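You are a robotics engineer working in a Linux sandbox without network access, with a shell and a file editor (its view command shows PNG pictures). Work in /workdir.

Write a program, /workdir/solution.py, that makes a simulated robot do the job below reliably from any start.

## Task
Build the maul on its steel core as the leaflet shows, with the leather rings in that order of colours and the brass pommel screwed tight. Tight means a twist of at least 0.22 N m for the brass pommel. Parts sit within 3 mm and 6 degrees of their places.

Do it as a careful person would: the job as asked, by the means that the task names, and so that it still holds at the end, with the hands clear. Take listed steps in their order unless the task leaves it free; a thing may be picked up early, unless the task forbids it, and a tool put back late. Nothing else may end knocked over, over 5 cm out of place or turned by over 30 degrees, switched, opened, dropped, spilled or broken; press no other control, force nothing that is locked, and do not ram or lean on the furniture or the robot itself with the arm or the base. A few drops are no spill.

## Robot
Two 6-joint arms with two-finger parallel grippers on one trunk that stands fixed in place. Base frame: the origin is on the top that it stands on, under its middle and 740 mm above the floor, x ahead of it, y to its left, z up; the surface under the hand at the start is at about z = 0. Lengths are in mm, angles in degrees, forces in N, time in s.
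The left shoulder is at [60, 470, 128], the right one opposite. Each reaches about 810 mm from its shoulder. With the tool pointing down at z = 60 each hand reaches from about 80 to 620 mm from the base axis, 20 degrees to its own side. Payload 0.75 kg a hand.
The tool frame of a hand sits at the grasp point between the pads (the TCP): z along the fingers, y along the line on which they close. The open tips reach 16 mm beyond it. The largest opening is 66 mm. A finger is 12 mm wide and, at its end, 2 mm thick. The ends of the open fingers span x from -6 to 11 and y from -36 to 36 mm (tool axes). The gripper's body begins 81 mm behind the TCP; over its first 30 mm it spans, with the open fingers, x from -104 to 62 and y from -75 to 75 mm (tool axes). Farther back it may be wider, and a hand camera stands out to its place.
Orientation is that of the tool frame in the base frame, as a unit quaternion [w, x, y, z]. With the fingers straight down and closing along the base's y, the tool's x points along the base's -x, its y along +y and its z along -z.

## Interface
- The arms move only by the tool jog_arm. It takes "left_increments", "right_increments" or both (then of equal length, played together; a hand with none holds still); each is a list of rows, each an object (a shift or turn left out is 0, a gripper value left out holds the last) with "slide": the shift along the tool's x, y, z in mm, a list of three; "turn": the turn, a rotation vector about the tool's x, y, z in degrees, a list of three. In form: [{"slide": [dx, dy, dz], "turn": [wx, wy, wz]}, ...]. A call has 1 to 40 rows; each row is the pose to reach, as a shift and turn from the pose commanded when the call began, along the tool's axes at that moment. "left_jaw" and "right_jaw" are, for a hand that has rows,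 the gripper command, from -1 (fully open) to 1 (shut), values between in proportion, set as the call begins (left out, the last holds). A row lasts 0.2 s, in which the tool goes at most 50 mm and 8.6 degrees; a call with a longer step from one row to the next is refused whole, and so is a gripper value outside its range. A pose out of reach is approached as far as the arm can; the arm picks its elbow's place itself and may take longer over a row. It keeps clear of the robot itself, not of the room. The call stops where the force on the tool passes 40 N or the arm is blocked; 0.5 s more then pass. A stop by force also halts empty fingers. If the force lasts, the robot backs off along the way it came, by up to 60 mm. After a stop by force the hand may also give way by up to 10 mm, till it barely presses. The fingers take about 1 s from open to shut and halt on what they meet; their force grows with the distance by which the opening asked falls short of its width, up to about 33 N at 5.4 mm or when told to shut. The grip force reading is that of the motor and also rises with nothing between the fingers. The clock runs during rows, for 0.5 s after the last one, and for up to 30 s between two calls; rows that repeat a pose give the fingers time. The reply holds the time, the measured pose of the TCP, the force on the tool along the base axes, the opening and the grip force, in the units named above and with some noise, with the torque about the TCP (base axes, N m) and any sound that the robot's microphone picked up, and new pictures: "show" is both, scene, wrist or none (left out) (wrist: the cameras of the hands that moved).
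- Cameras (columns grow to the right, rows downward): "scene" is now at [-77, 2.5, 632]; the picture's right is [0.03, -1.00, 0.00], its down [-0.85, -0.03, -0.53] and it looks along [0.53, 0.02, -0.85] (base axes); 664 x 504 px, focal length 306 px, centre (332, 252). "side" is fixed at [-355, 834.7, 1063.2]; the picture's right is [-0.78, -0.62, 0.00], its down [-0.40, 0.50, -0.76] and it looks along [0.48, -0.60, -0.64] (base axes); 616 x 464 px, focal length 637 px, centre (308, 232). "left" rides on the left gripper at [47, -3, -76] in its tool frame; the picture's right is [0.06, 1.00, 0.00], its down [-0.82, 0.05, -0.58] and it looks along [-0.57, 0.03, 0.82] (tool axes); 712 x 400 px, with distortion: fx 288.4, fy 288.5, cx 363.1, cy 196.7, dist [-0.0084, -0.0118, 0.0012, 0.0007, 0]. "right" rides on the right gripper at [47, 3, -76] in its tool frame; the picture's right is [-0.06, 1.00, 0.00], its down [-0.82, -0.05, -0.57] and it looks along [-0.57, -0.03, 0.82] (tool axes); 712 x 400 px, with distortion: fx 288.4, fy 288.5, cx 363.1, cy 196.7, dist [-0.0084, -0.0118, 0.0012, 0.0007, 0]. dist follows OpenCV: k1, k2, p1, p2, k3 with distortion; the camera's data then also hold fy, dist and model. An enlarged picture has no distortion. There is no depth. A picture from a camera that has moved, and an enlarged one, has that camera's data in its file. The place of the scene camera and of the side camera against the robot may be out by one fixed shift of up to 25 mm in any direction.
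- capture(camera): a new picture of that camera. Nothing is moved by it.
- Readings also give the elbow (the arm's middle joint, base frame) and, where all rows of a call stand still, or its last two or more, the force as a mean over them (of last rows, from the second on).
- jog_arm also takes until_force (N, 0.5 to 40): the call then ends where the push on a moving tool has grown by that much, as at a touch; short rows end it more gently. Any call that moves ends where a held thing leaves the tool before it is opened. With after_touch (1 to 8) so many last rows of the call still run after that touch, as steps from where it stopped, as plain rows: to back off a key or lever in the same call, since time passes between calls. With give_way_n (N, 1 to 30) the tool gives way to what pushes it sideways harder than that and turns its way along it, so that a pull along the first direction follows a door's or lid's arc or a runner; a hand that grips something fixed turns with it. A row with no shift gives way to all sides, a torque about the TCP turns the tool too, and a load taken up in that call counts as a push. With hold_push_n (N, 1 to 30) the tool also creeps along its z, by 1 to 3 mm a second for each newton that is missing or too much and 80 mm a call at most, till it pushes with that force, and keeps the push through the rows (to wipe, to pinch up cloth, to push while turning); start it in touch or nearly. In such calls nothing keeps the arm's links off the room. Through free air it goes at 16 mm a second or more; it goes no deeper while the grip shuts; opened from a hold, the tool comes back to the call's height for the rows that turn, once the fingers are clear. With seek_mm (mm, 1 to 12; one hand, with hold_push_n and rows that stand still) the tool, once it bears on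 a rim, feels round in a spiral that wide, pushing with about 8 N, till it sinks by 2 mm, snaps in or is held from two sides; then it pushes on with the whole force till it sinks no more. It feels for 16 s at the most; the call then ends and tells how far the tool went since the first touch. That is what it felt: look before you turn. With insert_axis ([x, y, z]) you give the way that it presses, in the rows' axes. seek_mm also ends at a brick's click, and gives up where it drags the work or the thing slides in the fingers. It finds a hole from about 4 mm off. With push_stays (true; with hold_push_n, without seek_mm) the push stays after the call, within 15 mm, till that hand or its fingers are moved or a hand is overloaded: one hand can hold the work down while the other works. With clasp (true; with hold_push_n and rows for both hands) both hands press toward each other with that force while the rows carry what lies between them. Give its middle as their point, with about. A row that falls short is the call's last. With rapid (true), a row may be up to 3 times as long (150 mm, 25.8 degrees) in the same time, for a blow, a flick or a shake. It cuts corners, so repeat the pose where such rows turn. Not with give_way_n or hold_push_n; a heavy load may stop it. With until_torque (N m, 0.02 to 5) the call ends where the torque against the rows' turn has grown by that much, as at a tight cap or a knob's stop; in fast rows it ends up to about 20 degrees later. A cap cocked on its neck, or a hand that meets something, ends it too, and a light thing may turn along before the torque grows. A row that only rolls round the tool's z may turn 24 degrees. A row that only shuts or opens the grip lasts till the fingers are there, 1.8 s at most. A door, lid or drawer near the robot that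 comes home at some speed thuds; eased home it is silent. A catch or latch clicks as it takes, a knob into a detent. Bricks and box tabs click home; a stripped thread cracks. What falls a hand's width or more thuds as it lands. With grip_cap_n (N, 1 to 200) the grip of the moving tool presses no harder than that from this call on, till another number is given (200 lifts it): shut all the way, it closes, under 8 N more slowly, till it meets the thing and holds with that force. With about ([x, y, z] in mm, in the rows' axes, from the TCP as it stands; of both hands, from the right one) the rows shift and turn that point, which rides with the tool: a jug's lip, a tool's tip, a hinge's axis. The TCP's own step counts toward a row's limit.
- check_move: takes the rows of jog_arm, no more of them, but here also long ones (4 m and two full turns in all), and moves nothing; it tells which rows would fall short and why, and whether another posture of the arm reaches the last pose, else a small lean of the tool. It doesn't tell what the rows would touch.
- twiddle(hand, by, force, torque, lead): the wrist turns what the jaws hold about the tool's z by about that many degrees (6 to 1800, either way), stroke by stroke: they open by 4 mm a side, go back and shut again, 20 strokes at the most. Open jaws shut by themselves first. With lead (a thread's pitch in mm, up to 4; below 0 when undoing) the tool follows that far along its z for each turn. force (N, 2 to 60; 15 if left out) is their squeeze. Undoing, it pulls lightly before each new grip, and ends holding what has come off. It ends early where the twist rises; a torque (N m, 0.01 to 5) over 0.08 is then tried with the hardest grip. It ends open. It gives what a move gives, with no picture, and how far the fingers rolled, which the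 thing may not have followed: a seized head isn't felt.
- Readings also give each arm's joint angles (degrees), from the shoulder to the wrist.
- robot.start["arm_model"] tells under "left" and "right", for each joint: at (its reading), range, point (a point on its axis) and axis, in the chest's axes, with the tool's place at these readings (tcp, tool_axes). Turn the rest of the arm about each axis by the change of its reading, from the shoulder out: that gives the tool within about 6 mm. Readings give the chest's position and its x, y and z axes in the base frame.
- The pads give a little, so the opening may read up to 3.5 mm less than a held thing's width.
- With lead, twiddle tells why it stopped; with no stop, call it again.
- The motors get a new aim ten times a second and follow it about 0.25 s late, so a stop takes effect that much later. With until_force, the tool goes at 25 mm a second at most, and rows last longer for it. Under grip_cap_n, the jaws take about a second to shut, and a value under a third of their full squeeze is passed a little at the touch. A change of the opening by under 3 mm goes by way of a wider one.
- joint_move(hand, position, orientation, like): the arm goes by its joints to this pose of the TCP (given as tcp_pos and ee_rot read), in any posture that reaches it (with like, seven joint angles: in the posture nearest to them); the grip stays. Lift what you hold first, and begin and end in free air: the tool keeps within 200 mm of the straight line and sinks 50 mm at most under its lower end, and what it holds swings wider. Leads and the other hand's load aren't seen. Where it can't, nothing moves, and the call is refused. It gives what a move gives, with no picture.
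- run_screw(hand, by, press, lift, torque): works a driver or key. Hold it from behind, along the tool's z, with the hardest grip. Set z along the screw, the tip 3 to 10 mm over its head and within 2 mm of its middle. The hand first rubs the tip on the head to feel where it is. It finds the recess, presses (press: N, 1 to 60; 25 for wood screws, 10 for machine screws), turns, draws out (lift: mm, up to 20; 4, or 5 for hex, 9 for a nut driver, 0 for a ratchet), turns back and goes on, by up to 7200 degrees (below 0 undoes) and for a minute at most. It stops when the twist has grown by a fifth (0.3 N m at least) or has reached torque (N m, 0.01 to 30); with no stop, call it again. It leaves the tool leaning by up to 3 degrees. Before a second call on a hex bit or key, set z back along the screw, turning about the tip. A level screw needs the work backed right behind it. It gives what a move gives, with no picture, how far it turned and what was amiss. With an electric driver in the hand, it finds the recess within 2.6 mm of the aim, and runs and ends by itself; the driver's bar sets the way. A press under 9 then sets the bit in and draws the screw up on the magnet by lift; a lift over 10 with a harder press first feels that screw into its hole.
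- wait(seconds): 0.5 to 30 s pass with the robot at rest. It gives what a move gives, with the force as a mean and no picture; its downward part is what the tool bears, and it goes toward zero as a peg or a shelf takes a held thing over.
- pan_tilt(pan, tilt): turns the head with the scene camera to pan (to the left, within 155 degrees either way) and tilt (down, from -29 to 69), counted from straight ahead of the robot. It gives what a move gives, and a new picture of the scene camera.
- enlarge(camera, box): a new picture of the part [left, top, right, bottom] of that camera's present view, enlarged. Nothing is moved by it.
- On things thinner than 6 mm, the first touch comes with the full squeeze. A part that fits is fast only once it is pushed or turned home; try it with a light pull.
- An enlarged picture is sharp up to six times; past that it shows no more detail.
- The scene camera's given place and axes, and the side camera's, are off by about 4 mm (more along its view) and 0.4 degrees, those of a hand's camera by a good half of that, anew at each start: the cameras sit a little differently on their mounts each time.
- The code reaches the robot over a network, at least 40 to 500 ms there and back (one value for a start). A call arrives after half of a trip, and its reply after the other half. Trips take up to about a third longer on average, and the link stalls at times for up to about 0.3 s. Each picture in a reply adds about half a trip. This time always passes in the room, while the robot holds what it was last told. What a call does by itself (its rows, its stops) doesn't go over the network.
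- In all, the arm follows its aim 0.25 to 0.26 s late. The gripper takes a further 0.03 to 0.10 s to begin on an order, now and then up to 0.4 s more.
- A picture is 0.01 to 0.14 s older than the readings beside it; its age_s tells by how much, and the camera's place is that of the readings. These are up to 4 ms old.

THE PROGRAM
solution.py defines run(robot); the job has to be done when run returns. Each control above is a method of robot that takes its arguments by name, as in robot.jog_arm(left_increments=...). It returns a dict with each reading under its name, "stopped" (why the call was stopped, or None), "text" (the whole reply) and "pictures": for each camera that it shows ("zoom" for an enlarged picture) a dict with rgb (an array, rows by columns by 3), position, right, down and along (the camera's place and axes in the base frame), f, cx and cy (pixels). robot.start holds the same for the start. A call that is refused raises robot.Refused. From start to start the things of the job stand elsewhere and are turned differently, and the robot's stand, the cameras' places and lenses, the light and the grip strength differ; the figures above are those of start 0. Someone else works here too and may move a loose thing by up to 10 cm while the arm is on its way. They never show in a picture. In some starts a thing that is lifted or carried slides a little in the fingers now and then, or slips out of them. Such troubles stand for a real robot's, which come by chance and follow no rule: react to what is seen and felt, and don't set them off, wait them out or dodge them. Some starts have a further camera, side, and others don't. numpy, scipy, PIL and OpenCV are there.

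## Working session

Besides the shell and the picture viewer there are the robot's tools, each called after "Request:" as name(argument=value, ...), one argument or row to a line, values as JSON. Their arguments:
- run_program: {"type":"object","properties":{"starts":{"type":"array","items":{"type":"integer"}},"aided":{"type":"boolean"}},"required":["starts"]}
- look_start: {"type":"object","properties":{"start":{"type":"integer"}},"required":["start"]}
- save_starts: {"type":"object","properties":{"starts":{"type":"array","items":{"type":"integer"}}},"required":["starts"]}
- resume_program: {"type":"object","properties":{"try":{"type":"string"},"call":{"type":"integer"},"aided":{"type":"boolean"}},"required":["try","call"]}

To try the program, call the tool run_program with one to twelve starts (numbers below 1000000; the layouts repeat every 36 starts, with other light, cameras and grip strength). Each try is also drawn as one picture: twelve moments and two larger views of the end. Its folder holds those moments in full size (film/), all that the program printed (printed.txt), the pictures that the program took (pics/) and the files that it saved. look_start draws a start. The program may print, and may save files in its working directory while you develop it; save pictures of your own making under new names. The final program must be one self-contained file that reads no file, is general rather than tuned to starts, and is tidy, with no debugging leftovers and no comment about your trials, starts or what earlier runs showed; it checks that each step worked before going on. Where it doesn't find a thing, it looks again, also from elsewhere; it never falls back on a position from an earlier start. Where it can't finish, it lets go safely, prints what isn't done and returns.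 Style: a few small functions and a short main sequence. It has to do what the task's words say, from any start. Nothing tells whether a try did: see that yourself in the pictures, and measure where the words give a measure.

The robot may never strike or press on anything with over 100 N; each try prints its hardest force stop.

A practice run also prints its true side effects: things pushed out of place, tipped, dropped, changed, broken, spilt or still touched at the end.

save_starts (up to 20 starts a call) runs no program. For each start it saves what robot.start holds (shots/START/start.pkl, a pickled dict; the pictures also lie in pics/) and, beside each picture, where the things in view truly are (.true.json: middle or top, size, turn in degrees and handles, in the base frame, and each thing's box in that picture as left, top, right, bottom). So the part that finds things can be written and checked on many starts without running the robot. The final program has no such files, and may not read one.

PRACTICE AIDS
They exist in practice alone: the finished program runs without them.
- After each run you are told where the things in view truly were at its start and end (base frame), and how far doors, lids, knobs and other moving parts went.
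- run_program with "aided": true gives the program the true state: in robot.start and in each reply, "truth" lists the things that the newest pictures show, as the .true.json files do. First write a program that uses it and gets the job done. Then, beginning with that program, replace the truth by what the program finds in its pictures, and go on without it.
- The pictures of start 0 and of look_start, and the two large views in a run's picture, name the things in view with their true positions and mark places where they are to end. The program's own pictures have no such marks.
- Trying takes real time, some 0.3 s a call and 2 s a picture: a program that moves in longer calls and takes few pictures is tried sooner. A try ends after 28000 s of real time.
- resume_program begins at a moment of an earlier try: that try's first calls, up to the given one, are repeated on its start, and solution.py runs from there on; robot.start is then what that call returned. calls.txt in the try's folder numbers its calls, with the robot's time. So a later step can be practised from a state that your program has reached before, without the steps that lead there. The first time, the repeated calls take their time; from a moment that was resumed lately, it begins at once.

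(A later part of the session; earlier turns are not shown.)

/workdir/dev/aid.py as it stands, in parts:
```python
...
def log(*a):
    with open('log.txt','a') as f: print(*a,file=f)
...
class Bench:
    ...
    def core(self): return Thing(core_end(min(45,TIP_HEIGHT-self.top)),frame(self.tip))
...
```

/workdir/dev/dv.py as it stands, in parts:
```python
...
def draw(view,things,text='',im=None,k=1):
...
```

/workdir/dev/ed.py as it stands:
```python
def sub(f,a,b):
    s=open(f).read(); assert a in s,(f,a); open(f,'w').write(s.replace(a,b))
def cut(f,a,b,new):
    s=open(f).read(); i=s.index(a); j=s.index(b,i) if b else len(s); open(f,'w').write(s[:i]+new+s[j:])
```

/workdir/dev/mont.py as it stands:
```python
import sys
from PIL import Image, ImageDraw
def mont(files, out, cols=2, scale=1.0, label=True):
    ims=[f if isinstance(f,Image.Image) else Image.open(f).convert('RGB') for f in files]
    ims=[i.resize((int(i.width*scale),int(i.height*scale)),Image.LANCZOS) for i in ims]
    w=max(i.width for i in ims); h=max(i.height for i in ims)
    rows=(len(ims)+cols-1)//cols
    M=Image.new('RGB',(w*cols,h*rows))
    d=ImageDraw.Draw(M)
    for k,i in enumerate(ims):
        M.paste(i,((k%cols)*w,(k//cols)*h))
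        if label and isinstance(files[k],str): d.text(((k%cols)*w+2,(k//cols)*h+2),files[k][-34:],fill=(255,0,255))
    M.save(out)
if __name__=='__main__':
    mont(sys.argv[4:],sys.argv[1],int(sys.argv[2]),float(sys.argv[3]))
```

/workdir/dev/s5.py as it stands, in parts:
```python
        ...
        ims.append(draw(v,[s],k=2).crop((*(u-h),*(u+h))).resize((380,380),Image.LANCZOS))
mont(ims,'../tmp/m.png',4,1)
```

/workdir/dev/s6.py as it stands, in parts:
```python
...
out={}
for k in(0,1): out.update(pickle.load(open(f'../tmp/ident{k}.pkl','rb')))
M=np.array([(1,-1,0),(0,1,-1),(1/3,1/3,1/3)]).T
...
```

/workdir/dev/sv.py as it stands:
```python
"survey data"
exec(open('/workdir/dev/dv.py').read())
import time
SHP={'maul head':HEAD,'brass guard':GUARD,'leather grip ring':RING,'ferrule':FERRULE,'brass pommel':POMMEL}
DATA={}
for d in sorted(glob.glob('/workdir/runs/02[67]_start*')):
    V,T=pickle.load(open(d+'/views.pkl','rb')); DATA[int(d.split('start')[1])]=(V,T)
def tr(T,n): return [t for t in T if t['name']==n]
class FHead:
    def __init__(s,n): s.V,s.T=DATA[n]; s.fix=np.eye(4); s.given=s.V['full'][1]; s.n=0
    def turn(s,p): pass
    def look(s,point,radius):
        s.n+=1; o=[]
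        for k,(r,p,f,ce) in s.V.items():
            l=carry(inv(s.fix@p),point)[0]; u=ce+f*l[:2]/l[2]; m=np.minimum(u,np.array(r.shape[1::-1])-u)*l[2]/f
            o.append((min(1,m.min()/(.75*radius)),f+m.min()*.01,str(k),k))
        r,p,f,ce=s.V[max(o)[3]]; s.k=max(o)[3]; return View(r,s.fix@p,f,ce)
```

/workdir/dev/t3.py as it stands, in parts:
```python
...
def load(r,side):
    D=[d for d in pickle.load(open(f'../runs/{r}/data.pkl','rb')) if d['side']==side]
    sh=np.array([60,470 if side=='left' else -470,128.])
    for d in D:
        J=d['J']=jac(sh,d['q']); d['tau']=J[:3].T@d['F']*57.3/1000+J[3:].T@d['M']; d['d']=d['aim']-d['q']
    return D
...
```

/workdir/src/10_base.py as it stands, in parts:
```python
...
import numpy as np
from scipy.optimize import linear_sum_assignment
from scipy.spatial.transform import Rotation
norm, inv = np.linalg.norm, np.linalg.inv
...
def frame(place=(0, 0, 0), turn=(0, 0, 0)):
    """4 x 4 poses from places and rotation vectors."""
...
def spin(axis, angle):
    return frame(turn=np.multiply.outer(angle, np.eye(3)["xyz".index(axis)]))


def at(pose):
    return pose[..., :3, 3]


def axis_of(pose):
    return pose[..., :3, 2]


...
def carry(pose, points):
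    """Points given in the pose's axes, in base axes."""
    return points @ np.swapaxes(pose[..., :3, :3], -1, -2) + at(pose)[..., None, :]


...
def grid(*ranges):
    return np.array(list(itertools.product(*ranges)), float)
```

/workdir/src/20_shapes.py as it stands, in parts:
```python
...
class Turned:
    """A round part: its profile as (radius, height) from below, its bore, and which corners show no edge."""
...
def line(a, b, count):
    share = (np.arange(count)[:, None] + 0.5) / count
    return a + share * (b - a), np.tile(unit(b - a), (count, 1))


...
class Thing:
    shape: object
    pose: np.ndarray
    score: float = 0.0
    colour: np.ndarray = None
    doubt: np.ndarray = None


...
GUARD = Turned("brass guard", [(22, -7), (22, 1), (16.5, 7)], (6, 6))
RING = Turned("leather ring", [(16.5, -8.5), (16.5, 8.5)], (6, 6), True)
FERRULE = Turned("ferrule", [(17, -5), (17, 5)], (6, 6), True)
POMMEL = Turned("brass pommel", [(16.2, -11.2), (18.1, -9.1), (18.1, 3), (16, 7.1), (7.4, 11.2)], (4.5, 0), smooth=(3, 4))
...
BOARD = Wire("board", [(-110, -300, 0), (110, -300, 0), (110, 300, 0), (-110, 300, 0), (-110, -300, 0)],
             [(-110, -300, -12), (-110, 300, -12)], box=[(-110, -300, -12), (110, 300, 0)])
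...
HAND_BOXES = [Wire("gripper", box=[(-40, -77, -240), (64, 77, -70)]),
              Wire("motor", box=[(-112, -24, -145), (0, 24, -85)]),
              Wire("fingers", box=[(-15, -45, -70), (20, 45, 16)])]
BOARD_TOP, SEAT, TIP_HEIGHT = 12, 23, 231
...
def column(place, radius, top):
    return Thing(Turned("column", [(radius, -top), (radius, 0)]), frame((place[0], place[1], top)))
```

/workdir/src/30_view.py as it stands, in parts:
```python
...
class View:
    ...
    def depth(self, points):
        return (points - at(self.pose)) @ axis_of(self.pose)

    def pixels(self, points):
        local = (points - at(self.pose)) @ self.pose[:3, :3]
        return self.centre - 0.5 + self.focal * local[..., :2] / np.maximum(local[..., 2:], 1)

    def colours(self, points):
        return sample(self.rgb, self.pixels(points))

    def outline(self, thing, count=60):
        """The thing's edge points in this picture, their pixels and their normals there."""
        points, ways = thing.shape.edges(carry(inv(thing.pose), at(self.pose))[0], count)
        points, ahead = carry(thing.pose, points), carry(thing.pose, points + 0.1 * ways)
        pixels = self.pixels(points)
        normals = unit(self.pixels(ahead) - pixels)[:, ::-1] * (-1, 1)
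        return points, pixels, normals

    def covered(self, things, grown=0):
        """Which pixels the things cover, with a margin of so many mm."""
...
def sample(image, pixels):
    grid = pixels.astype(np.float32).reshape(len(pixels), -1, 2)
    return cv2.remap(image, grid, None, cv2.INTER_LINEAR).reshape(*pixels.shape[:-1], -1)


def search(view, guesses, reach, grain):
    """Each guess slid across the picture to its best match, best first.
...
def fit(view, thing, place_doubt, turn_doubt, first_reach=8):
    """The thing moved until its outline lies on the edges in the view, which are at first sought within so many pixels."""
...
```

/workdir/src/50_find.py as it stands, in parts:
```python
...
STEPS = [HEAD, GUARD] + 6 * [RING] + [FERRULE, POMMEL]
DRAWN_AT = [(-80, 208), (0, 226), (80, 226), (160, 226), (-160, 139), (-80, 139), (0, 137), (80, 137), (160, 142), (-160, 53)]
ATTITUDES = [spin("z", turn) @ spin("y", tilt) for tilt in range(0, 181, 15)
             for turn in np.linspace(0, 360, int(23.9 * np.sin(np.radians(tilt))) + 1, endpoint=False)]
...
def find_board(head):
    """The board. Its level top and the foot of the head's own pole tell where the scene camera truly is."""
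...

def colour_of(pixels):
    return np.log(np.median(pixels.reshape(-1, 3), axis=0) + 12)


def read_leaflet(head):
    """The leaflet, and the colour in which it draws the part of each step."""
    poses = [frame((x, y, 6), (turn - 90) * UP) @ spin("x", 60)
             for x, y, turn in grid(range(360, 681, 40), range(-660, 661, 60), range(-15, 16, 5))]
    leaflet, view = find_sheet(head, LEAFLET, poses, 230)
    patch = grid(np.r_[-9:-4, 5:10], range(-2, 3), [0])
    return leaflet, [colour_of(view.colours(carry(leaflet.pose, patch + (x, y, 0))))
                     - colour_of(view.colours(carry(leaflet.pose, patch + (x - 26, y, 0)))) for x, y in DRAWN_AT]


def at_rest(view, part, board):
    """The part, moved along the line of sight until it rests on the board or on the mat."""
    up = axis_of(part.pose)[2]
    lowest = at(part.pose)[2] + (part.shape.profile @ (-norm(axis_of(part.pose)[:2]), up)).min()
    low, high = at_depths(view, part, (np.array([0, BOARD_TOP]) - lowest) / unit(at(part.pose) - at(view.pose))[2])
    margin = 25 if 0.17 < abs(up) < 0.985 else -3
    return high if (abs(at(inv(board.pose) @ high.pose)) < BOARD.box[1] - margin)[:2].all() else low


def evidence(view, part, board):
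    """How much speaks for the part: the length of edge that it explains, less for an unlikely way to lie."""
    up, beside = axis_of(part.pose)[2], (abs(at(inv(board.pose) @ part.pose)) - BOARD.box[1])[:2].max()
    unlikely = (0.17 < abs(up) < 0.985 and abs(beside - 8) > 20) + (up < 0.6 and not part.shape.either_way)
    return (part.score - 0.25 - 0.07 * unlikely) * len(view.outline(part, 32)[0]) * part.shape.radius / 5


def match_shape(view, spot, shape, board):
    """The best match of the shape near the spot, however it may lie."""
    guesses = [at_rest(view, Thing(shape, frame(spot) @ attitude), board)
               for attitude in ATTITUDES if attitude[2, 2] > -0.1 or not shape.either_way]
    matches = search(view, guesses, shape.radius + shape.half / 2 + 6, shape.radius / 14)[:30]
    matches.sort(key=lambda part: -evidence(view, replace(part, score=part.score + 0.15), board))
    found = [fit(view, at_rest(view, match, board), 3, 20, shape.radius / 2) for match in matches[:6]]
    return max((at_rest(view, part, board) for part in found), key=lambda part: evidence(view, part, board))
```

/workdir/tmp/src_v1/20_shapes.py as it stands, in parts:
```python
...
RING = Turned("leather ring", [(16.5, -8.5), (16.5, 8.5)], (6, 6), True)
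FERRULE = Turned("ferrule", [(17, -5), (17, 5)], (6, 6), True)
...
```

```bash
cd /workdir/dev; cat > s7.py <<'EOF'
exec(open('sv.py').read())
out={}
for k in(0,1): out.update(pickle.load(open(f'../tmp/ident{k}.pkl','rb')))
R={}
var={8:[FERRULE,Turned('f',[(16.3,-5),(17,-4.3),(17,4.3),(16.3,5)],(6,6),True,(1,2)),Turned('f',[(16.3,-5),(17,-4.3),(17,4.3),(16.3,5)],(6,6),True,(0,3)),Turned('f',[(16.3,-5),(17,-4.3),(17,4.3),(16.3,5)],(5.7,5.7),True,(0,3)),Turned('f',[(16,-5),(17,-4),(17,4),(16,5)],(5.7,5.7),True,(0,3)),Turned('f',[(16,-5),(17,-4),(17,4),(16,5)],(5.7,5.7),True,(1,2))],
 3:[RING,Turned('r',[(16.5,-8.5),(16.5,8.5)],(5.7,5.7),True),Turned('r',[(16.5,-8.5),(16.5,8.5)],(5.5,5.5),True)]}
for n in DATA:
    h=FHead(n); T=h.T; b=find_board(h)
    for i in var:
        v=h.look(at(out[n,i]),50)
        for k,s in enumerate(var[i]):
            p=match_shape(v,at(out[n,i]),s,b); R.setdefault((i,k),[]).append([p.score,np.degrees(np.arccos(axis_of(p.pose)[2]))-T[i]['tilt']])
    if n==9:
        v=h.look(at(b.pose),900); im=v.colours(grid(np.arange(400,-200,-1.),np.arange(750,0,-1.),[0]).reshape(600,750,3))
        for x in range(-100,400,100): cv2.line(im,(0,400-x),(750,400-x),(255,0,0)); cv2.putText(im,str(x),(0,400-x),0,.5,(255,0,0))
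        for y in range(100,750,100): cv2.line(im,(750-y,0),(750-y,600),(255,0,0)); cv2.putText(im,str(y),(750-y,15),0,.5,(255,0,0))
        mont([Image.fromarray(im),'../start0/pics/000_side.png'],'../tmp/m.png',2)
np.set_printoptions(precision=2)
for k,a in R.items(): a=np.array(a); print(k,a.mean(0),a.min(0),a.max(0))
EOF
python3 s7.py
```

```text
(8, 0) [0.69 4.59] [0.62 0.79] [ 0.84 23.66]
(8, 1) [0.67 2.35] [0.37 0.31] [0.77 8.54]
(8, 2) [0.68 1.84] [0.36 0.08] [0.8  5.91]
(8, 3) [0.67 1.77] [0.36 0.47] [0.8  5.83]
(8, 4) [0.66 2.44] [0.37 0.17] [ 0.78 12.58]
(8, 5) [0.63 3.34] [0.37 0.06] [0.75 8.43]
(3, 0) [0.79 0.24] [ 0.59 -0.47] [0.86 0.63]
(3, 1) [0.84 0.22] [ 0.64 -0.47] [0.91 0.56]
(3, 2) [0.85 0.3 ] [ 0.63 -0.48] [0.92 0.9 ]
```

View /workdir/tmp/m.png

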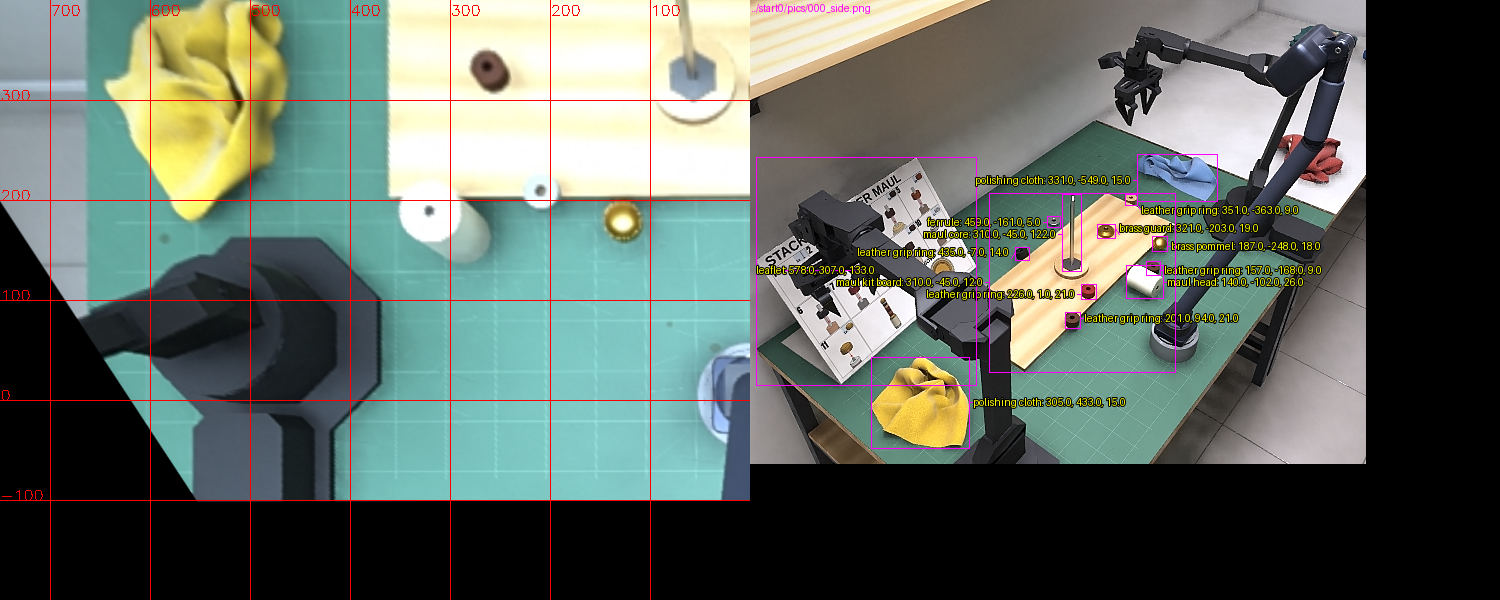

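```bash
cd /workdir && python3 - <<'EOF'
exec(open('dev/ed.py').read())
f='src/20_shapes.py'
sub(f,'(16.5, 8.5)], (6, 6), True)','(16.5, 8.5)], (5.6, 5.6), True)')
sub(f,'[(17, -5), (17, 5)], (6, 6), True)','[(16.3, -5), (17, -4.3), (17, 4.3), (16.3, 5)], (5.8, 5.8), True, (0, 3))')
f='src/50_find.py'
cut(f,'def colour_of','def read_leaflet','''def tones(pixels):
    return np.log(pixels + 12.0)


def mid_tone(pixels):
    return tones(np.median(pixels.reshape(-1, 3), axis=0))


''')
cut(f,'    return leaflet, [colour_of','def at_rest','''    inks, paper = (np.array([mid_tone(view.colours(carry(leaflet.pose, patch + (x - aside, y, 0)))) for x, y in DRAWN_AT])
                   for aside in (0, 26))
    return leaflet, np.interp(inks - paper, *PRINT_CURVE) @ HUES


''')
sub(f,'ATTITUDES =','''PRINT_CURVE = (-1.6, -1.3, -0.95, -0.6, 0), (-1.42, -0.74, -0.3, -0.1, 0.05)  # from printed tones to real ones
HUES = np.array([(1, 0, 0.12), (-1, 1, 0.12), (0, -1, 0.12)])  # from tones to redness, yellowness and lightness
WOOD = np.array([0.13, 0.24, -0.01])
ATTITUDES =''')
open(f,'a').write('''

def oddness(view, board, margin):
    """Points on and round the board, and how far the colour at each differs from that of the wood or of the mat."""
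    xs, ys = (np.arange(-half - margin, half + margin, 2) for half in BOARD.box[1, :2])
    places = grid(xs, ys, [0]).reshape(len(xs), len(ys), 3)
    wood = (abs(places) < BOARD.box[1])[..., :2].all(axis=-1)
    places = carry(board.pose, places)
    colours = tones(view.colours(places)) @ HUES
    shown = sample(np.ones(view.rgb.shape[:2], np.float32), view.pixels(places))[..., 0] > 0.99
    grain = np.ma.median(np.ma.masked_where(np.dstack([~(wood & shown)] * 3), colours), axis=1, keepdims=True).filled(0)
    odd = np.where(wood, 2 * norm(colours - grain, axis=-1), colours[..., 0] - np.percentile(colours[shown, 0], 20))
    odd = cv2.morphologyEx(np.clip(odd - 0.08, 0, 0.3) * shown, cv2.MORPH_OPEN, np.ones((4, 4)))
    return places, odd, np.median(colours[wood & shown], axis=0) - WOOD


class Bench:
    """What is known of the robot, of the loose parts and of the stack on the core."""

    def __init__(self, rig, head, hands):
        self.rig, self.head, self.hands = rig, head, hands
        self.board = find_board(head)
        self.leaflet, self.colours = read_leaflet(head)
        self.tip = np.r_[at(self.board.pose)[:2], TIP_HEIGHT]
        self.finds, self.stack = [], []

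    @property
    def top(self):
        return SEAT + sum(2 * part.shape.half for part in self.stack)

    def other(self, hand):
        return self.hands[hand is self.hands[0]]

    def fixtures(self, hands):
        columns = [(self.tip, 43, SEAT), (self.tip, 5, TIP_HEIGHT), ((0, 0), 55, 150), ((-90, 0), 70, 600)]
        columns += [(hand.shoulder, *size) for hand in self.hands for size in ((108, 15), (65, 170))]
        return [*(column(*sizes) for sizes in columns), *self.stack,
                *(Thing(box, hand.pose()) for hand in hands for box in HAND_BOXES)]

    def obstacles(self, hand):
        return [self.board, self.leaflet, *self.fixtures([self.other(hand)]), *self.loose().values()]

    def merit(self, find, step):
        """Above 0 where the find may be the part for that step."""
        part = find[STEPS[step]]
        return np.log(max(part.evidence, 1) / 18) - 3.5 * norm(part.colour - self.colours[step])

    def loose(self):
        """The parts found so far, by their steps. A find holds the best match of each shape at one spot."""
        steps = range(len(self.stack), len(STEPS))
        merits = np.array([self.merit(find, step) for step in steps for find in self.finds]).reshape(len(steps), len(self.finds))
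        pairs = zip(*linear_sum_assignment(merits.clip(0), maximize=True))
        return {steps[i]: self.finds[k][STEPS[steps[i]]] for i, k in pairs if merits[i, k] > 0}

    def forget(self, part):
        self.finds = [find for find in self.finds if part not in find.values()]

    def survey(self, camera, margin):
        """Forgets the parts that are gone, and looks closely at all else that lies within margin of the board."""
        view = camera.look(at(self.board.pose), 280 + margin)
        places, odd, white = oddness(view, self.board, margin)
        hidden, steps = view.covered(self.fixtures(self.hands), 3), range(len(self.stack), len(STEPS))
        for part in self.loose().values():
            if (view.covered([part]) & ~hidden).sum() > 0.7 * view.covered([part]).sum() and fit(view, part, 2, 2, 3).score < 0.55 * part.score:
                self.forget(part)
        known = [self.leaflet, *self.loose().values()]
        for _ in range(25):
            odd[sample(np.float32(hidden | view.covered(known, 7)), view.pixels(places))[..., 0] > 0] = 0
            _, strength, _, (k, i) = cv2.minMaxLoc(cv2.GaussianBlur(odd, (0, 0), 5, borderType=cv2.BORDER_CONSTANT))
            if strength < 0.03:
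                break
            close = camera.look(places[i, k], 50)
            find = {shape: match_shape(close, places[i, k], shape, self.board) for shape in set(STEPS[steps[0]:])}
            for part in find.values():
                part.colour = mid_tone(close.rgb[close.covered([part])]) @ HUES - white
            step = max(steps, key=lambda step: self.merit(find, step))
            part = find[STEPS[step]]
            odd[norm(places - places[i, k], axis=-1) < 22] = 0
            if self.merit(find, step) > 0 and all(norm(at(part.pose) - at(thing.pose)) > 25 for thing in known):
                self.finds.append(find)
                known.append(part)
''')
sub(f,'''    found = [fit(view, at_rest(view, match, board), 3, 20, shape.radius / 2) for match in matches[:6]]
    return max((at_rest(view, part, board) for part in found), key=lambda part: evidence(view, part, board))''','''    found = [at_rest(view, fit(view, at_rest(view, match, board), 3, 20, shape.radius / 2), board) for match in matches[:6]]
    return max((replace(part, evidence=evidence(view, part, board)) for part in found), key=lambda part: part.evidence)''')
sub('src/20_shapes.py','    score: float = 0.0\n','    score: float = 0.0\n    evidence: float = 0.0\n')
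EOF
cd dev; cat > s8.py <<'EOF'
exec(open('sv.py').read())
class H:
    def __init__(s,k): s.shoulder=np.array([60,470*k,128]); s.k=k
    def pose(s): return frame((260,540*s.k,250))@spin('y',180)
ims=[]; out={}
for n in list(DATA)[int(sys.argv[1])::2]:
    h=FHead(n); T=h.T; b=Bench(None,h,[H(1),H(-1)]); k=h.n; t0=time.time(); b.survey(h,80); L=b.loose(); t1=time.time(); k1=h.n; b.survey(h,80)
    print(n,'looks',k1-k,h.n-k1,'finds',len(b.finds),round(t1-t0),round(time.time()-t1,1),[round(float(b.merit({p.shape:p},s)),1) for s,p in L.items()])
    out[n]=(b.board.pose,b.leaflet.pose,{s:p.pose for s,p in L.items()})
    for s in range(10):
        if s not in L: print('   missing',s); continue
        p=L[s]; t=min([T[i] for i in((2,7) if s in(2,7) else(s,))],key=lambda t:norm(at(p.pose)-t['centre'])); e=at(p.pose)-t['centre']; tl=np.degrees(np.arccos(axis_of(p.pose)[2]))
        if abs(e).max()>4 or abs(tl-t['tilt'])>4: print('  ',s,e,round(tl),t['tilt'],round(p.score,2))
    v=h.look(at(b.board.pose),360); pl,odd,w=oddness(v,b.board,80); ims.append(Image.fromarray(np.hstack([v.colours(pl),np.dstack([np.uint8(odd*800)]*3)])[::-1,::-1]))
mont(ims,f'../tmp/m{sys.argv[1]}.png',2)
pickle.dump(out,open(f'../tmp/surv{sys.argv[1]}.pkl','wb'))
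EOF
(python3 s8.py 0 > ../tmp/o0 2>&1 & python3 s8.py 1 > ../tmp/o1 2>&1; wait); cat ../tmp/o0 ../tmp/o1
```

```text
17 looks 1 1 finds 0 0 0.1 []
   missing 0
   missing 1
   missing 2
   missing 3
   missing 4
   missing 5
   missing 6
   missing 7
   missing 8
   missing 9
12 looks 1 1 finds 0 0 0.1 []
   missing 0
   missing 1
   missing 2
   missing 3
   missing 4
   missing 5
   missing 6
   missing 7
   missing 8
   missing 9
18 looks 1 1 finds 0 0 0.1 []
   missing 0
   missing 1
   missing 2
   missing 3
   missing 4
   missing 5
   missing 6
   missing 7
   missing 8
   missing 9
4 looks 1 1 finds 0 0 0.1 []
   missing 0
   missing 1
   missing 2
   missing 3
   missing 4
   missing 5
   missing 6
   missing 7
   missing 8
   missing 9
5 looks 1 1 finds 0 0 0.2 []
   missing 0
   missing 1
   missing 2
   missing 3
   missing 4
   missing 5
   missing 6
   missing 7
   missing 8
   missing 9
9 looks 1 1 finds 0 0 0.2 []
   missing 0
   missing 1
   missing 2
   missing 3
   missing 4
   missing 5
   missing 6
   missing 7
   missing 8
   missing 9
0 looks 1 1 finds 0 0 0.1 []
   missing 0
   missing 1
   missing 2
   missing 3
   missing 4
   missing 5
   missing 6
   missing 7
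   missing 8
   missing 9
15 looks 1 1 finds 0 0 0.3 []
   missing 0
   missing 1
   missing 2
   missing 3
   missing 4
   missing 5
   missing 6
   missing 7
   missing 8
   missing 9
19 looks 1 1 finds 0 0 0.1 []
   missing 0
   missing 1
   missing 2
   missing 3
   missing 4
   missing 5
   missing 6
   missing 7
   missing 8
   missing 9
46 looks 1 1 finds 0 0 0.1 []
   missing 0
   missing 1
   missing 2
   missing 3
   missing 4
   missing 5
   missing 6
   missing 7
   missing 8
   missing 9
7 looks 1 1 finds 0 0 0.1 []
   missing 0
   missing 1
   missing 2
   missing 3
   missing 4
   missing 5
   missing 6
   missing 7
   missing 8
   missing 9
```

View /workdir/tmp/m0.png

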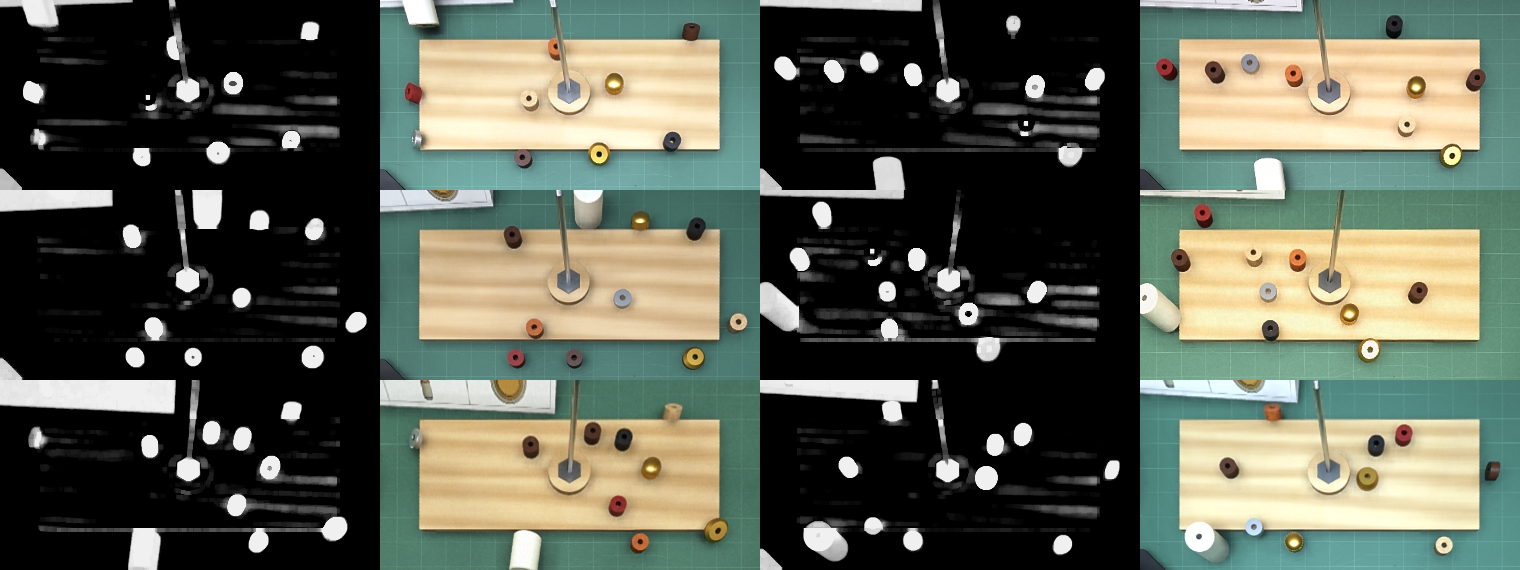

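```bash
cd /workdir && python3 - <<'EOF'
exec(open('dev/ed.py').read())
f='src/50_find.py'
cut(f,'def oddness','class Bench','''def oddness(view, board, margin):
    """Places on and round the board, how unlike wood or mat each looks, and the colour of white."""
    xs, ys = (np.arange(1 - half - margin, half + margin, 2) for half in BOARD.box[1, :2])
    places = carry(board.pose, grid(xs, ys, [0]).reshape(len(xs), len(ys), 3))
    colours = tones(cv2.blur(view.colours(places), (2, 2))) @ HUES
    shown = sample(np.ones(view.rgb.shape[:2]), view.pixels(places))[..., 0] > 0.99
    wood = (slice(margin // 2, -margin // 2),) * 2
    odd = colours[..., 0] - np.percentile(colours[shown, 0], 20)
    odd[wood] = 2.5 * norm(colours[wood] - median_filter(colours[wood], (1, 65, 1)), axis=-1)
    odd = cv2.morphologyEx(np.clip(odd - 0.08, 0, 0.4) * shown, cv2.MORPH_OPEN, np.ones((4, 4)))
    return places, odd, np.median(colours[wood][shown[wood]], axis=0) - WOOD


''')
sub(f,'((0, 0), 55, 150), ((-90, 0), 70, 600)]','((-10, 0), 65, 200)]')
sub('src/10_base.py','from scipy.optimize','from scipy.ndimage import median_filter\nfrom scipy.optimize')
EOF
cd dev; sed -i 's/,80)/,96)/g' s8.py
(python3 s8.py 0 > ../tmp/o0 2>&1 & python3 s8.py 1 > ../tmp/o1 2>&1; wait); cat ../tmp/o0 ../tmp/o1 | head -60
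```

```text
17 looks 12 4 finds 10 24 6.2 [2.4, 1.8, 1.4, 1.1, 1.7, 1.3, 1.7, 1.1]
   missing 8
   missing 9
12 looks 12 2 finds 10 23 2.2 [2.6, 1.8, 1.6, 1.7, 1.9, 1.9, 1.6, 1.7, 1.4, 0.2]
18 looks 12 2 finds 12 20 2.3 [2.7, 1.6, 1.8, 1.8, 1.7, 1.2, 1.8, 1.4, 1.6, 0.6]
4 looks 13 2 finds 12 26 3.1 [2.4, 1.6, 1.5, 1.6, 1.4, 1.8, 1.4, 1.5, 1.6, 0.2]
   5 [-1.3  4.3 -0.4] 0 0 0.92
5 looks 12 2 finds 10 21 1.9 [2.6, 1.5, 1.7, 1.8, 1.7, 2.0, 1.4, 1.9, 1.7, 0.5]
9 looks 13 3 finds 10 23 3.7 [2.3, 1.4, 1.2, 1.4, 1.8, 1.8, 1.8, 1.6, 1.4, 0.2]
   9 [-0.4 -0.3  1.5] 5 0 0.72
0 looks 12 3 finds 9 22 4.1 [2.8, 1.1, 1.7, 1.7, 1.2, 1.6, 1.7, 1.4, 1.2]
   missing 9
15 looks 13 3 finds 13 21 4.9 [2.6, 1.3, 1.5, 1.9, 1.8, 1.4, 1.8, 1.7, 1.5, 0.8]
19 looks 12 2 finds 10 24 2.3 [2.8, 0.7, 1.8, 1.7, 1.7, 0.8, 1.5, 1.7, 1.4, 0.7]
   9 [153.4  24.7   5.9] 129 0 0.55
46 looks 15 6 finds 9 25 10.2 [2.2, 1.1, 2.0, 1.2, 1.3, 1.5, 1.7, 1.7, 1.4]
   missing 9
7 looks 14 5 finds 11 30 8.8 [2.2, 1.0, 1.8, 1.8, 1.7, 1.9, 1.8, 0.7, 1.4]
   0 [2.3 3.9 1.6] 21 15 0.58
   missing 9
```

```bash
cd /workdir && python3 - <<'EOF'
exec(open('dev/ed.py').read())
f='src/50_find.py'
sub(f,'''        part = find[STEPS[step]]
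        return np.log(max(part.evidence, 1) / 18) - 3.5 * norm(part.colour - self.colours[step])''','''        part, wanted = find[STEPS[step]], self.colours[step]
        return np.log(max(part.evidence, 1) / 22) - 4 * norm(part.colour - wanted) / (1 + 2 * wanted[1])''')
sub('dev/s8.py',"h=FHead(n); T=h.T;","h=FHead(n); T=h.T; ALL=[]; ms=globals().setdefault('ms0',match_shape); match_shape=lambda v,sp,s,b:(ALL.append((tuple(sp),ms(v,sp,s,b),h.k,v)),ALL[-1][1])[1];")
sub('dev/s8.py',"k1=h.n; b.survey(h,96)","k1=h.n")
sub('dev/s8.py',"    v=h.look(at(b.board.pose),360)","""    for sp,g in itertools.groupby(ALL,lambda a:a[0]):
        g=list(g); f={a[1].shape:a[1] for a in g}; s=max(range(10),key=lambda s:b.merit(f,s)); p=f[STEPS[s]]; i=min(range(10),key=lambda i:norm(at(p.pose)-T[i]['centre'])); d=norm(at(p.pose)-T[i]['centre'])
        if d>4.5 or STEPS[i] is not p.shape or b.merit(f,s)<.5:
            q=f[STEPS[i]]; print('     odd',np.array(sp),g[0][2],s,round(b.merit(f,s),1),'near',i,round(d),round(b.merit(f,i),1),round(q.evidence),(q.colour-b.colours[i]).round(2).tolist()); v=g[0][3]; u=v.pixels(np.array(sp)); r=60*v.focal/v.depth(np.array(sp)); ims.append(draw(v,[p,q]).crop((*(u-r),*(u+r))).resize((230,230)))
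    continue
    v=h.look(at(b.board.pose),360)""")
sub('dev/s8.py',".png',2)",".png',7)")
EOF
cd dev; (python3 s8.py 0 > ../tmp/o0 2>&1 & python3 s8.py 1 > ../tmp/o1 2>&1; wait); cat ../tmp/o0 ../tmp/o1 | head -60; python3 mont.py ../tmp/m.png 1 1 ../tmp/m0.png ../tmp/m1.png
```

```text
17 looks 11 0 finds 10 20 0.0 [2.1, 2.0, 1.1, 1.1, 1.4, 0.8, 1.5, 0.9, 0.4]
   missing 8
     odd [335.2 -30.9  12. ] 9 9 0.4 near 9 1 0.4 95 [0.24, 0.41, -0.15]
     odd [222.4 354.8  12. ] 8 6 0.0 near 8 4 -0.6 31 [0.11, 0.21, 0.03]
12 looks 12 0 finds 10 24 0.0 [2.3, 2.0, 1.4, 1.8, 1.6, 1.5, 1.5, 1.4, 1.1, 0.7]
     odd [364.2 247.4  12. ] 8 1 0.6 near 7 4 -0.8 18 [-0.07, 0.14, -0.06]
18 looks 12 0 finds 11 21 0.0 [2.4, 1.9, 1.6, 1.8, 1.3, 0.6, 1.7, 1.1, 1.4, 0.9]
     odd [ 415.2 -238.8   12. ] 4 9 0.1 near 4 45 -1.0 97 [-0.37, 0.22, 0.2]
4 looks 12 0 finds 11 19 0.0 [2.1, 1.8, 1.1, 1.6, 0.8, 1.5, 1.3, 1.2, 1.4, 0.7]
   5 [-1.3  4.3 -0.4] 0 0 0.92
     odd [491.3 211.6  12. ] 5 5 1.5 near 5 5 1.5 172 [0.05, 0.08, -0.1]
     odd [402.7  62.7  12. ] 3 0 0.3 near 6 57 -0.3 21 [0.04, 0.03, 0.07]
5 looks 12 0 finds 10 22 0.0 [2.4, 1.7, 1.5, 1.8, 1.4, 1.8, 1.2, 1.7, 1.4, 0.8]
     odd [ 438.7 -123.4   12. ] 7 1 0.2 near 4 3 -2.5 30 [0.17, 0.4, 0.35]
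9 looks 13 0 finds 10 23 0.0 [2.1, 1.7, 0.9, 1.5, 1.4, 1.5, 1.6, 1.3, 1.2, 0.5]
   9 [-0.4 -0.3  1.5] 5 0 0.72
0 looks 12 0 finds 10 18 0.0 [2.6, 1.5, 1.5, 1.7, 0.5, 1.2, 1.5, 1.2, 0.9, 0.1]
   9 [ 3.  -0.1 -1.4] 23 28 0.52
     odd [ 193.4 -246.1   12. ] 9 3 0.1 near 9 1 0.1 44 [0.18, 0.2, -0.19]
     odd [342.  256.3  12. ] 3 3 1.0 near 3 11 1.0 76 [0.11, 0.05, 0.04]
15 looks 13 0 finds 11 25 0.0 [2.3, 1.6, 1.3, 1.8, 1.4, 1.0, 1.7, 1.4, 1.3, 0.8]
     odd [370.8 -55.1  12. ] 8 6 0.5 near 1 74 -1.3 10 [0.06, -0.29, 0.06]
     odd [443.  -23.6  12. ] 9 1 0.4 near 2 3 -1.1 37 [-0.27, 0.23, 0.21]
19 looks 12 0 finds 11 21 0.0 [2.5, 1.2, 1.6, 1.7, 1.1, 0.1, 1.4, 1.4, 1.1, 0.8]
   9 [153.4  24.7   5.9] 129 0 0.55
     odd [245.4  24.7  12. ] 9 9 0.4 near 9 2 0.4 91 [0.22, 0.42, -0.13]
     odd [417.6  56.1  12. ] 3 9 0.8 near 2 41 -1.0 28 [-0.14, 0.21, 0.26]
46 looks 13 0 finds 10 23 0.0 [2.0, 1.5, 1.8, 1.4, 0.8, 1.1, 1.5, 1.5, 1.1, 0.5]
     odd [485.4 213.2  12. ] 3 0 1.8 near 3 74 1.4 153 [0.15, 0.2, -0.07]
     odd [ 377.8 -238.9   12. ] 9 9 0.5 near 9 1 0.5 94 [0.26, 0.38, -0.19]
     odd [ 273.8 -335.    12. ] 1 0 0.4 near 1 23 -1.4 16 [-0.33, -0.39, -0.15]
7 looks 14 0 finds 11 23 0.0 [2.0, 1.4, 1.5, 1.8, 1.2, 1.6, 1.6, 0.5, 1.2, 0.5]
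   0 [2.3 3.9 1.6] 21 15 0.58
     odd [200.9  92.   12. ] 0 0 2.0 near 0 5 2.0 212 [0.04, 0.03, 0.06]
     odd [418.2 -51.1  12. ] 2 6 0.1 near 9 33 -0.4 43 [0.31, -0.28, -0.37]
     odd [255.5 199.7  12. ] 3 5 -0.6 near 5 12 -0.6 20 [-0.02, 0.1, -0.02]
```

View /workdir/tmp/m.png

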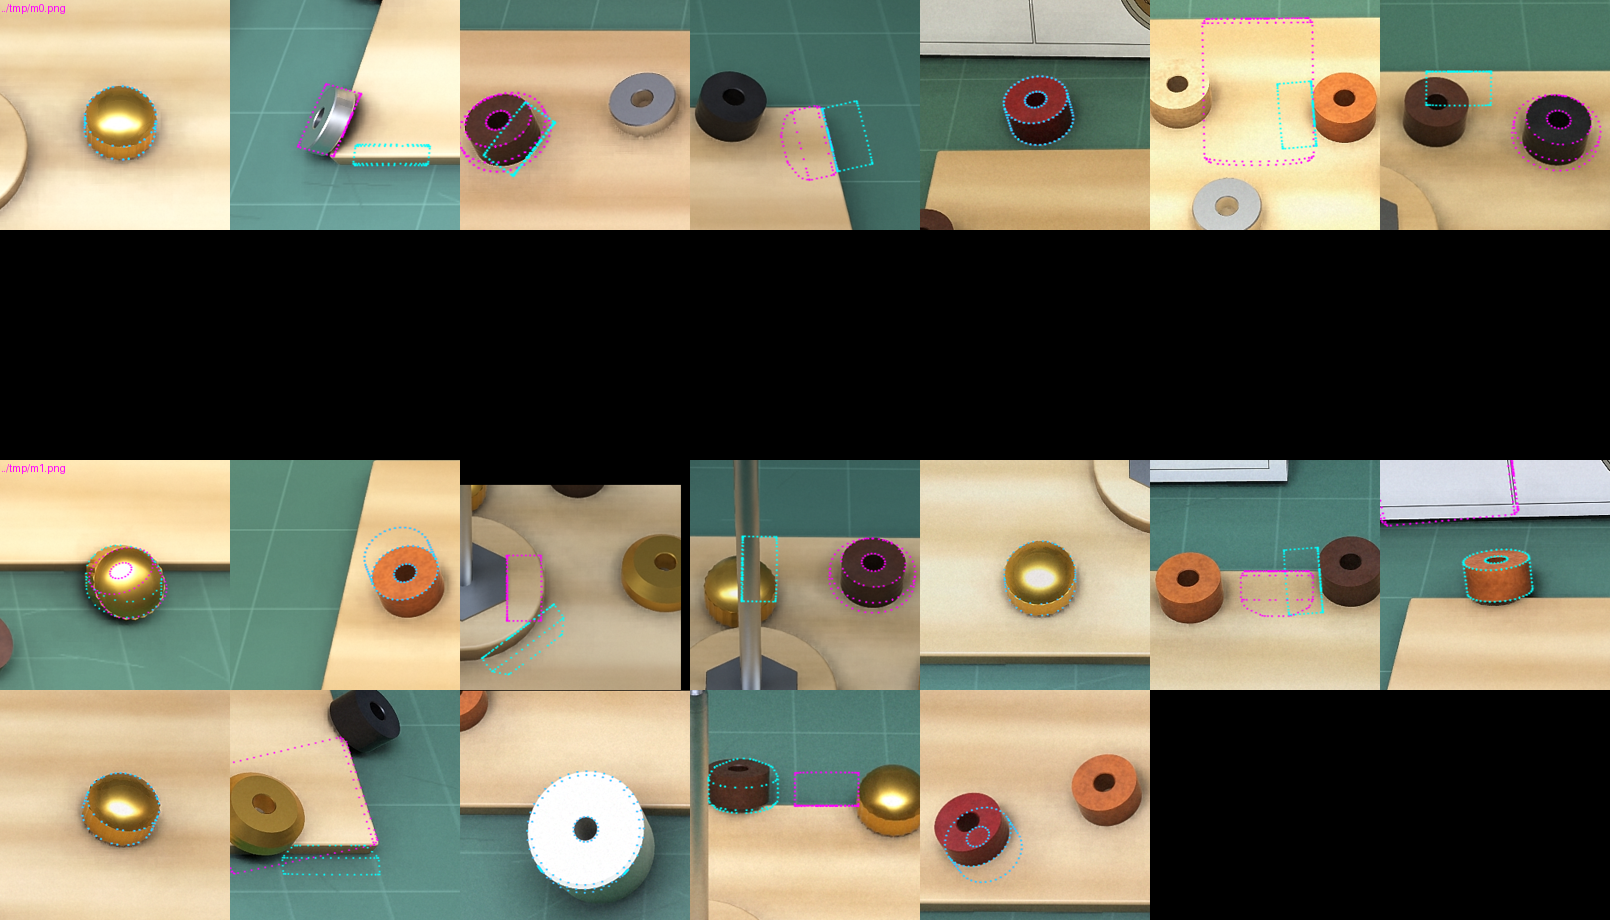

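```bash
cd /workdir && python3 - <<'EOF'
exec(open('dev/ed.py').read())
f='src/50_find.py'
cut(f,'def evidence','class Bench','''def evidence(view, part, board):
    """How much speaks for the part: the length of edge that it explains, less for an unlikely way to lie."""
    up, beside = axis_of(part.pose)[2], (abs(at(inv(board.pose) @ part.pose)) - BOARD.box[1])[:2].max()
    unlikely = (0.17 < abs(up) < 0.985 and abs(beside - 8) > 20) + (up < 0.6 and not part.shape.either_way)
    return (part.score - 0.2 - 0.07 * unlikely) * len(view.outline(part, 32)[0]) * part.shape.radius / 5


def match_shape(view, spot, shape, chart):
    """The best match of the shape at the spot, however it may lie."""
    board = chart.board
    guesses = [at_rest(view, Thing(shape, frame(spot) @ attitude), board)
               for attitude in ATTITUDES if attitude[2, 2] > -0.1 or not shape.either_way]
    matches = search(view, guesses, max(shape.radius, shape.half), shape.radius / 14)[:30]
    matches.sort(key=lambda part: -evidence(view, replace(part, score=part.score + 0.1), board) * chart.filling(part))
    found = [at_rest(view, fit(view, at_rest(view, match, board), 3, 20, shape.radius / 2), board) for match in matches[:8]]
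    for part in found:
        part.evidence = evidence(view, part, board) * chart.filling(part)
    part = max(found, key=lambda part: part.evidence)
    return replace(part, colour=mid_tone(view.rgb[view.covered([part])]) @ HUES - chart.white)


class Chart(View):
    """A view turned square to the board, 2 mm a pixel. odd tells how unlike wood or mat each pixel is."""

    def __init__(self, view, board, margin, hiding):
        self.board, self.corner = board, board.pose @ frame(BOARD.box[1] + (margin, margin, 0)) @ spin("z", -90) @ spin("x", 180)
        rows, columns = BOARD.box[1, :2] + margin
        places = self.place(np.dstack(np.meshgrid(range(columns), range(rows))))
        eye = carry(inv(self.corner), at(view.pose))[0]
        super().__init__(cv2.GaussianBlur(view.colours(places), (0, 0), 0.6), self.corner @ frame(eye), -eye[2] / 2, eye[:2] / 2)
        self.shown = (sample(np.ones(view.rgb.shape[:2]), view.pixels(places))[..., 0] > 0.99) & ~self.covered(hiding, 3)
        colours, wood = tones(self.rgb) @ HUES, (slice(margin // 2, -margin // 2),) * 2
        self.white = np.median(colours[wood][self.shown[wood]], axis=0) - WOOD
        stripes = np.median(np.where(self.shown[..., None], colours, self.white + WOOD)[wood], axis=1, keepdims=True)
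        grain = stripes + median_filter(np.clip(colours[wood] - stripes, -0.06, 0.06), (1, 55, 1))
        odd = colours[..., 0] - np.percentile(colours[self.shown, 0], 20)
        odd[wood] = 2.5 * norm(colours[wood] - grain, axis=-1)
        self.odd = cv2.morphologyEx(np.clip(odd - 0.08, 0, 0.4) * self.shown, cv2.MORPH_OPEN, np.ones((4, 4)))

    def place(self, pixels):
        return carry(self.corner, np.insert(2 * pixels + 1.0, 2, 0, axis=-1))

    def filling(self, part):
        inside = self.covered([part])
        return np.minimum(8 * self.odd[inside], 1).sum() / (inside.sum() + 1)


''')
cut(f,'        view = camera.look(at(self.board.pose), 280','','''        view, steps = camera.look(at(self.board.pose), 280 + margin), range(len(self.stack), len(STEPS))
        chart = Chart(view, self.board, margin, [self.leaflet, *self.fixtures(self.hands)])
        for part in self.loose().values():
            inside = chart.covered([part])
            if chart.shown[inside].sum() > 0.7 * inside.sum() and fit(view, part, 2, 2, 3).score < 0.55 * part.score:
                self.forget(part)
        unexplained = chart.odd * ~chart.covered(self.loose().values(), 7)
        for _ in range(25):
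            _, strength, _, pixel = cv2.minMaxLoc(cv2.GaussianBlur(unexplained, (0, 0), 5, borderType=cv2.BORDER_CONSTANT))
            if strength < 0.04:
                break
            spot = chart.place(np.array(pixel))[0]
            close = camera.look(spot, 50)
            find = {shape: match_shape(close, spot, shape, chart) for shape in set(STEPS[steps[0]:])}
            step = max(steps, key=lambda step: self.merit(find, step))
            inside = chart.covered([find[STEPS[step]]], 7)
            if self.merit(find, step) > 0 and unexplained[inside].sum() > 0.5 * chart.odd[inside].sum():
                self.finds.append(find)
                unexplained[inside] = 0
            cv2.circle(unexplained, pixel, 11, 0, -1)
''')
sub(f,'/ 22)','/ 15)')
sub('dev/s8.py','b.merit(f,s)<.5:','b.merit(f,s)<.7:')
EOF
cd dev; (python3 s8.py 0 > ../tmp/o0 2>&1 & python3 s8.py 1 > ../tmp/o1 2>&1; wait); cat ../tmp/o0 ../tmp/o1 | head -60
```

```text
17 looks 11 0 finds 10 15 0.0 [1.6, 2.3, 1.5, 1.1, 1.7, 1.2, 0.6, 1.2, 0.3, 0.8]
   3 [-5.3  5.8  7.5] 90 0 0.66
   8 [-2.7 -8.4  2.4] 70 44 0.37
     odd [216.4 350.8  12. ] 8 8 0.3 near 8 9 0.3 42 [0.07, 0.14, -0.1]
     odd [397.   91.2  12. ] 3 3 1.1 near 3 11 1.1 56 [0.08, 0.08, 0.02]
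     odd [282.9 127.   12. ] 6 6 0.6 near 6 1 0.6 37 [0.08, 0.07, 0.04]
12 looks 11 0 finds 10 20 0.0 [2.8, 2.4, 1.7, 2.1, 1.7, 1.9, 0.9, 1.7, 1.5, 1.0]
18 looks 12 0 finds 11 29 0.0 [2.9, 2.2, 1.9, 2.1, 1.5, 1.0, 2.1, 1.5, 1.7, 1.3]
     odd [ 411.2 -242.8   12. ] 4 6 0.5 near 4 45 -2.3 32 [0.2, 0.37, 0.42]
4 looks 12 0 finds 10 26 0.0 [2.6, 2.2, 1.5, 2.0, 1.1, 1.8, 1.0, 1.5, 1.8, 1.0]
   5 [-1.3  4.3 -0.4] 0 0 0.92
     odd [493.3 209.6  12. ] 5 5 1.8 near 5 5 1.8 166 [0.05, 0.08, -0.1]
     odd [398.8  58.7  12. ] 3 0 -1.2 near 3 52 -2.5 3 [-0.35, -0.19, 0.21]
5 looks 11 0 finds 10 24 0.0 [2.9, 2.1, 1.8, 2.2, 1.7, 2.2, 1.6, 2.0, 1.6, 1.2]
9 looks 11 0 finds 10 18 0.0 [2.5, 2.1, 1.1, 1.4, 1.8, 1.8, 2.0, 1.7, 1.6, 1.0]
   9 [-0.3 -0.2  1.5] 5 0 0.72
0 looks 11 0 finds 10 15 0.0 [3.0, 1.8, 1.8, 2.1, 0.7, 1.5, 1.9, 1.6, 1.1, 1.1]
15 looks 12 0 finds 9 20 0.0 [2.7, 2.0, 1.6, 2.2, 1.7, 1.4, 1.8, 1.8, 1.5]
   missing 9
     odd [427.3  22.5  12. ] 9 6 -0.5 near 9 11 -0.5 11 [0.09, 0.03, -0.08]
     odd [372.7 -63.1  12. ] 8 6 -0.2 near 1 30 -3.3 -8 [0.2, 0.21, -0.12]
19 looks 11 0 finds 10 23 0.0 [3.0, 1.5, 2.0, 2.1, 1.4, 0.5, 0.9, 1.8, 1.5, 0.7]
46 looks 12 0 finds 10 21 0.0 [2.4, 1.9, 2.1, 1.8, 1.1, 1.5, 1.9, 1.8, 1.5, 0.9]
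     odd [269.6   1.   12. ] 0 0 1.1 near 0 5 1.1 65 [0.04, 0.05, 0.07]
7 looks 14 0 finds 10 29 0.0 [2.5, 1.8, 1.8, 2.1, 1.5, 1.9, 1.0, 0.7, 1.6, 0.9]
   0 [5.3 2.3 2.3] 25 15 0.6
     odd [180.9  82.1  12. ] 0 0 2.5 near 0 6 2.5 236 [0.04, 0.04, 0.06]
     odd [249.4 195.7  12. ] 3 6 -1.7 near 5 28 -5.5 4 [-0.77, 0.33, 0.25]
     odd [414.2 -55.1  12. ] 2 1 0.3 near 9 41 -0.1 24 [0.11, -0.28, 0.04]
```

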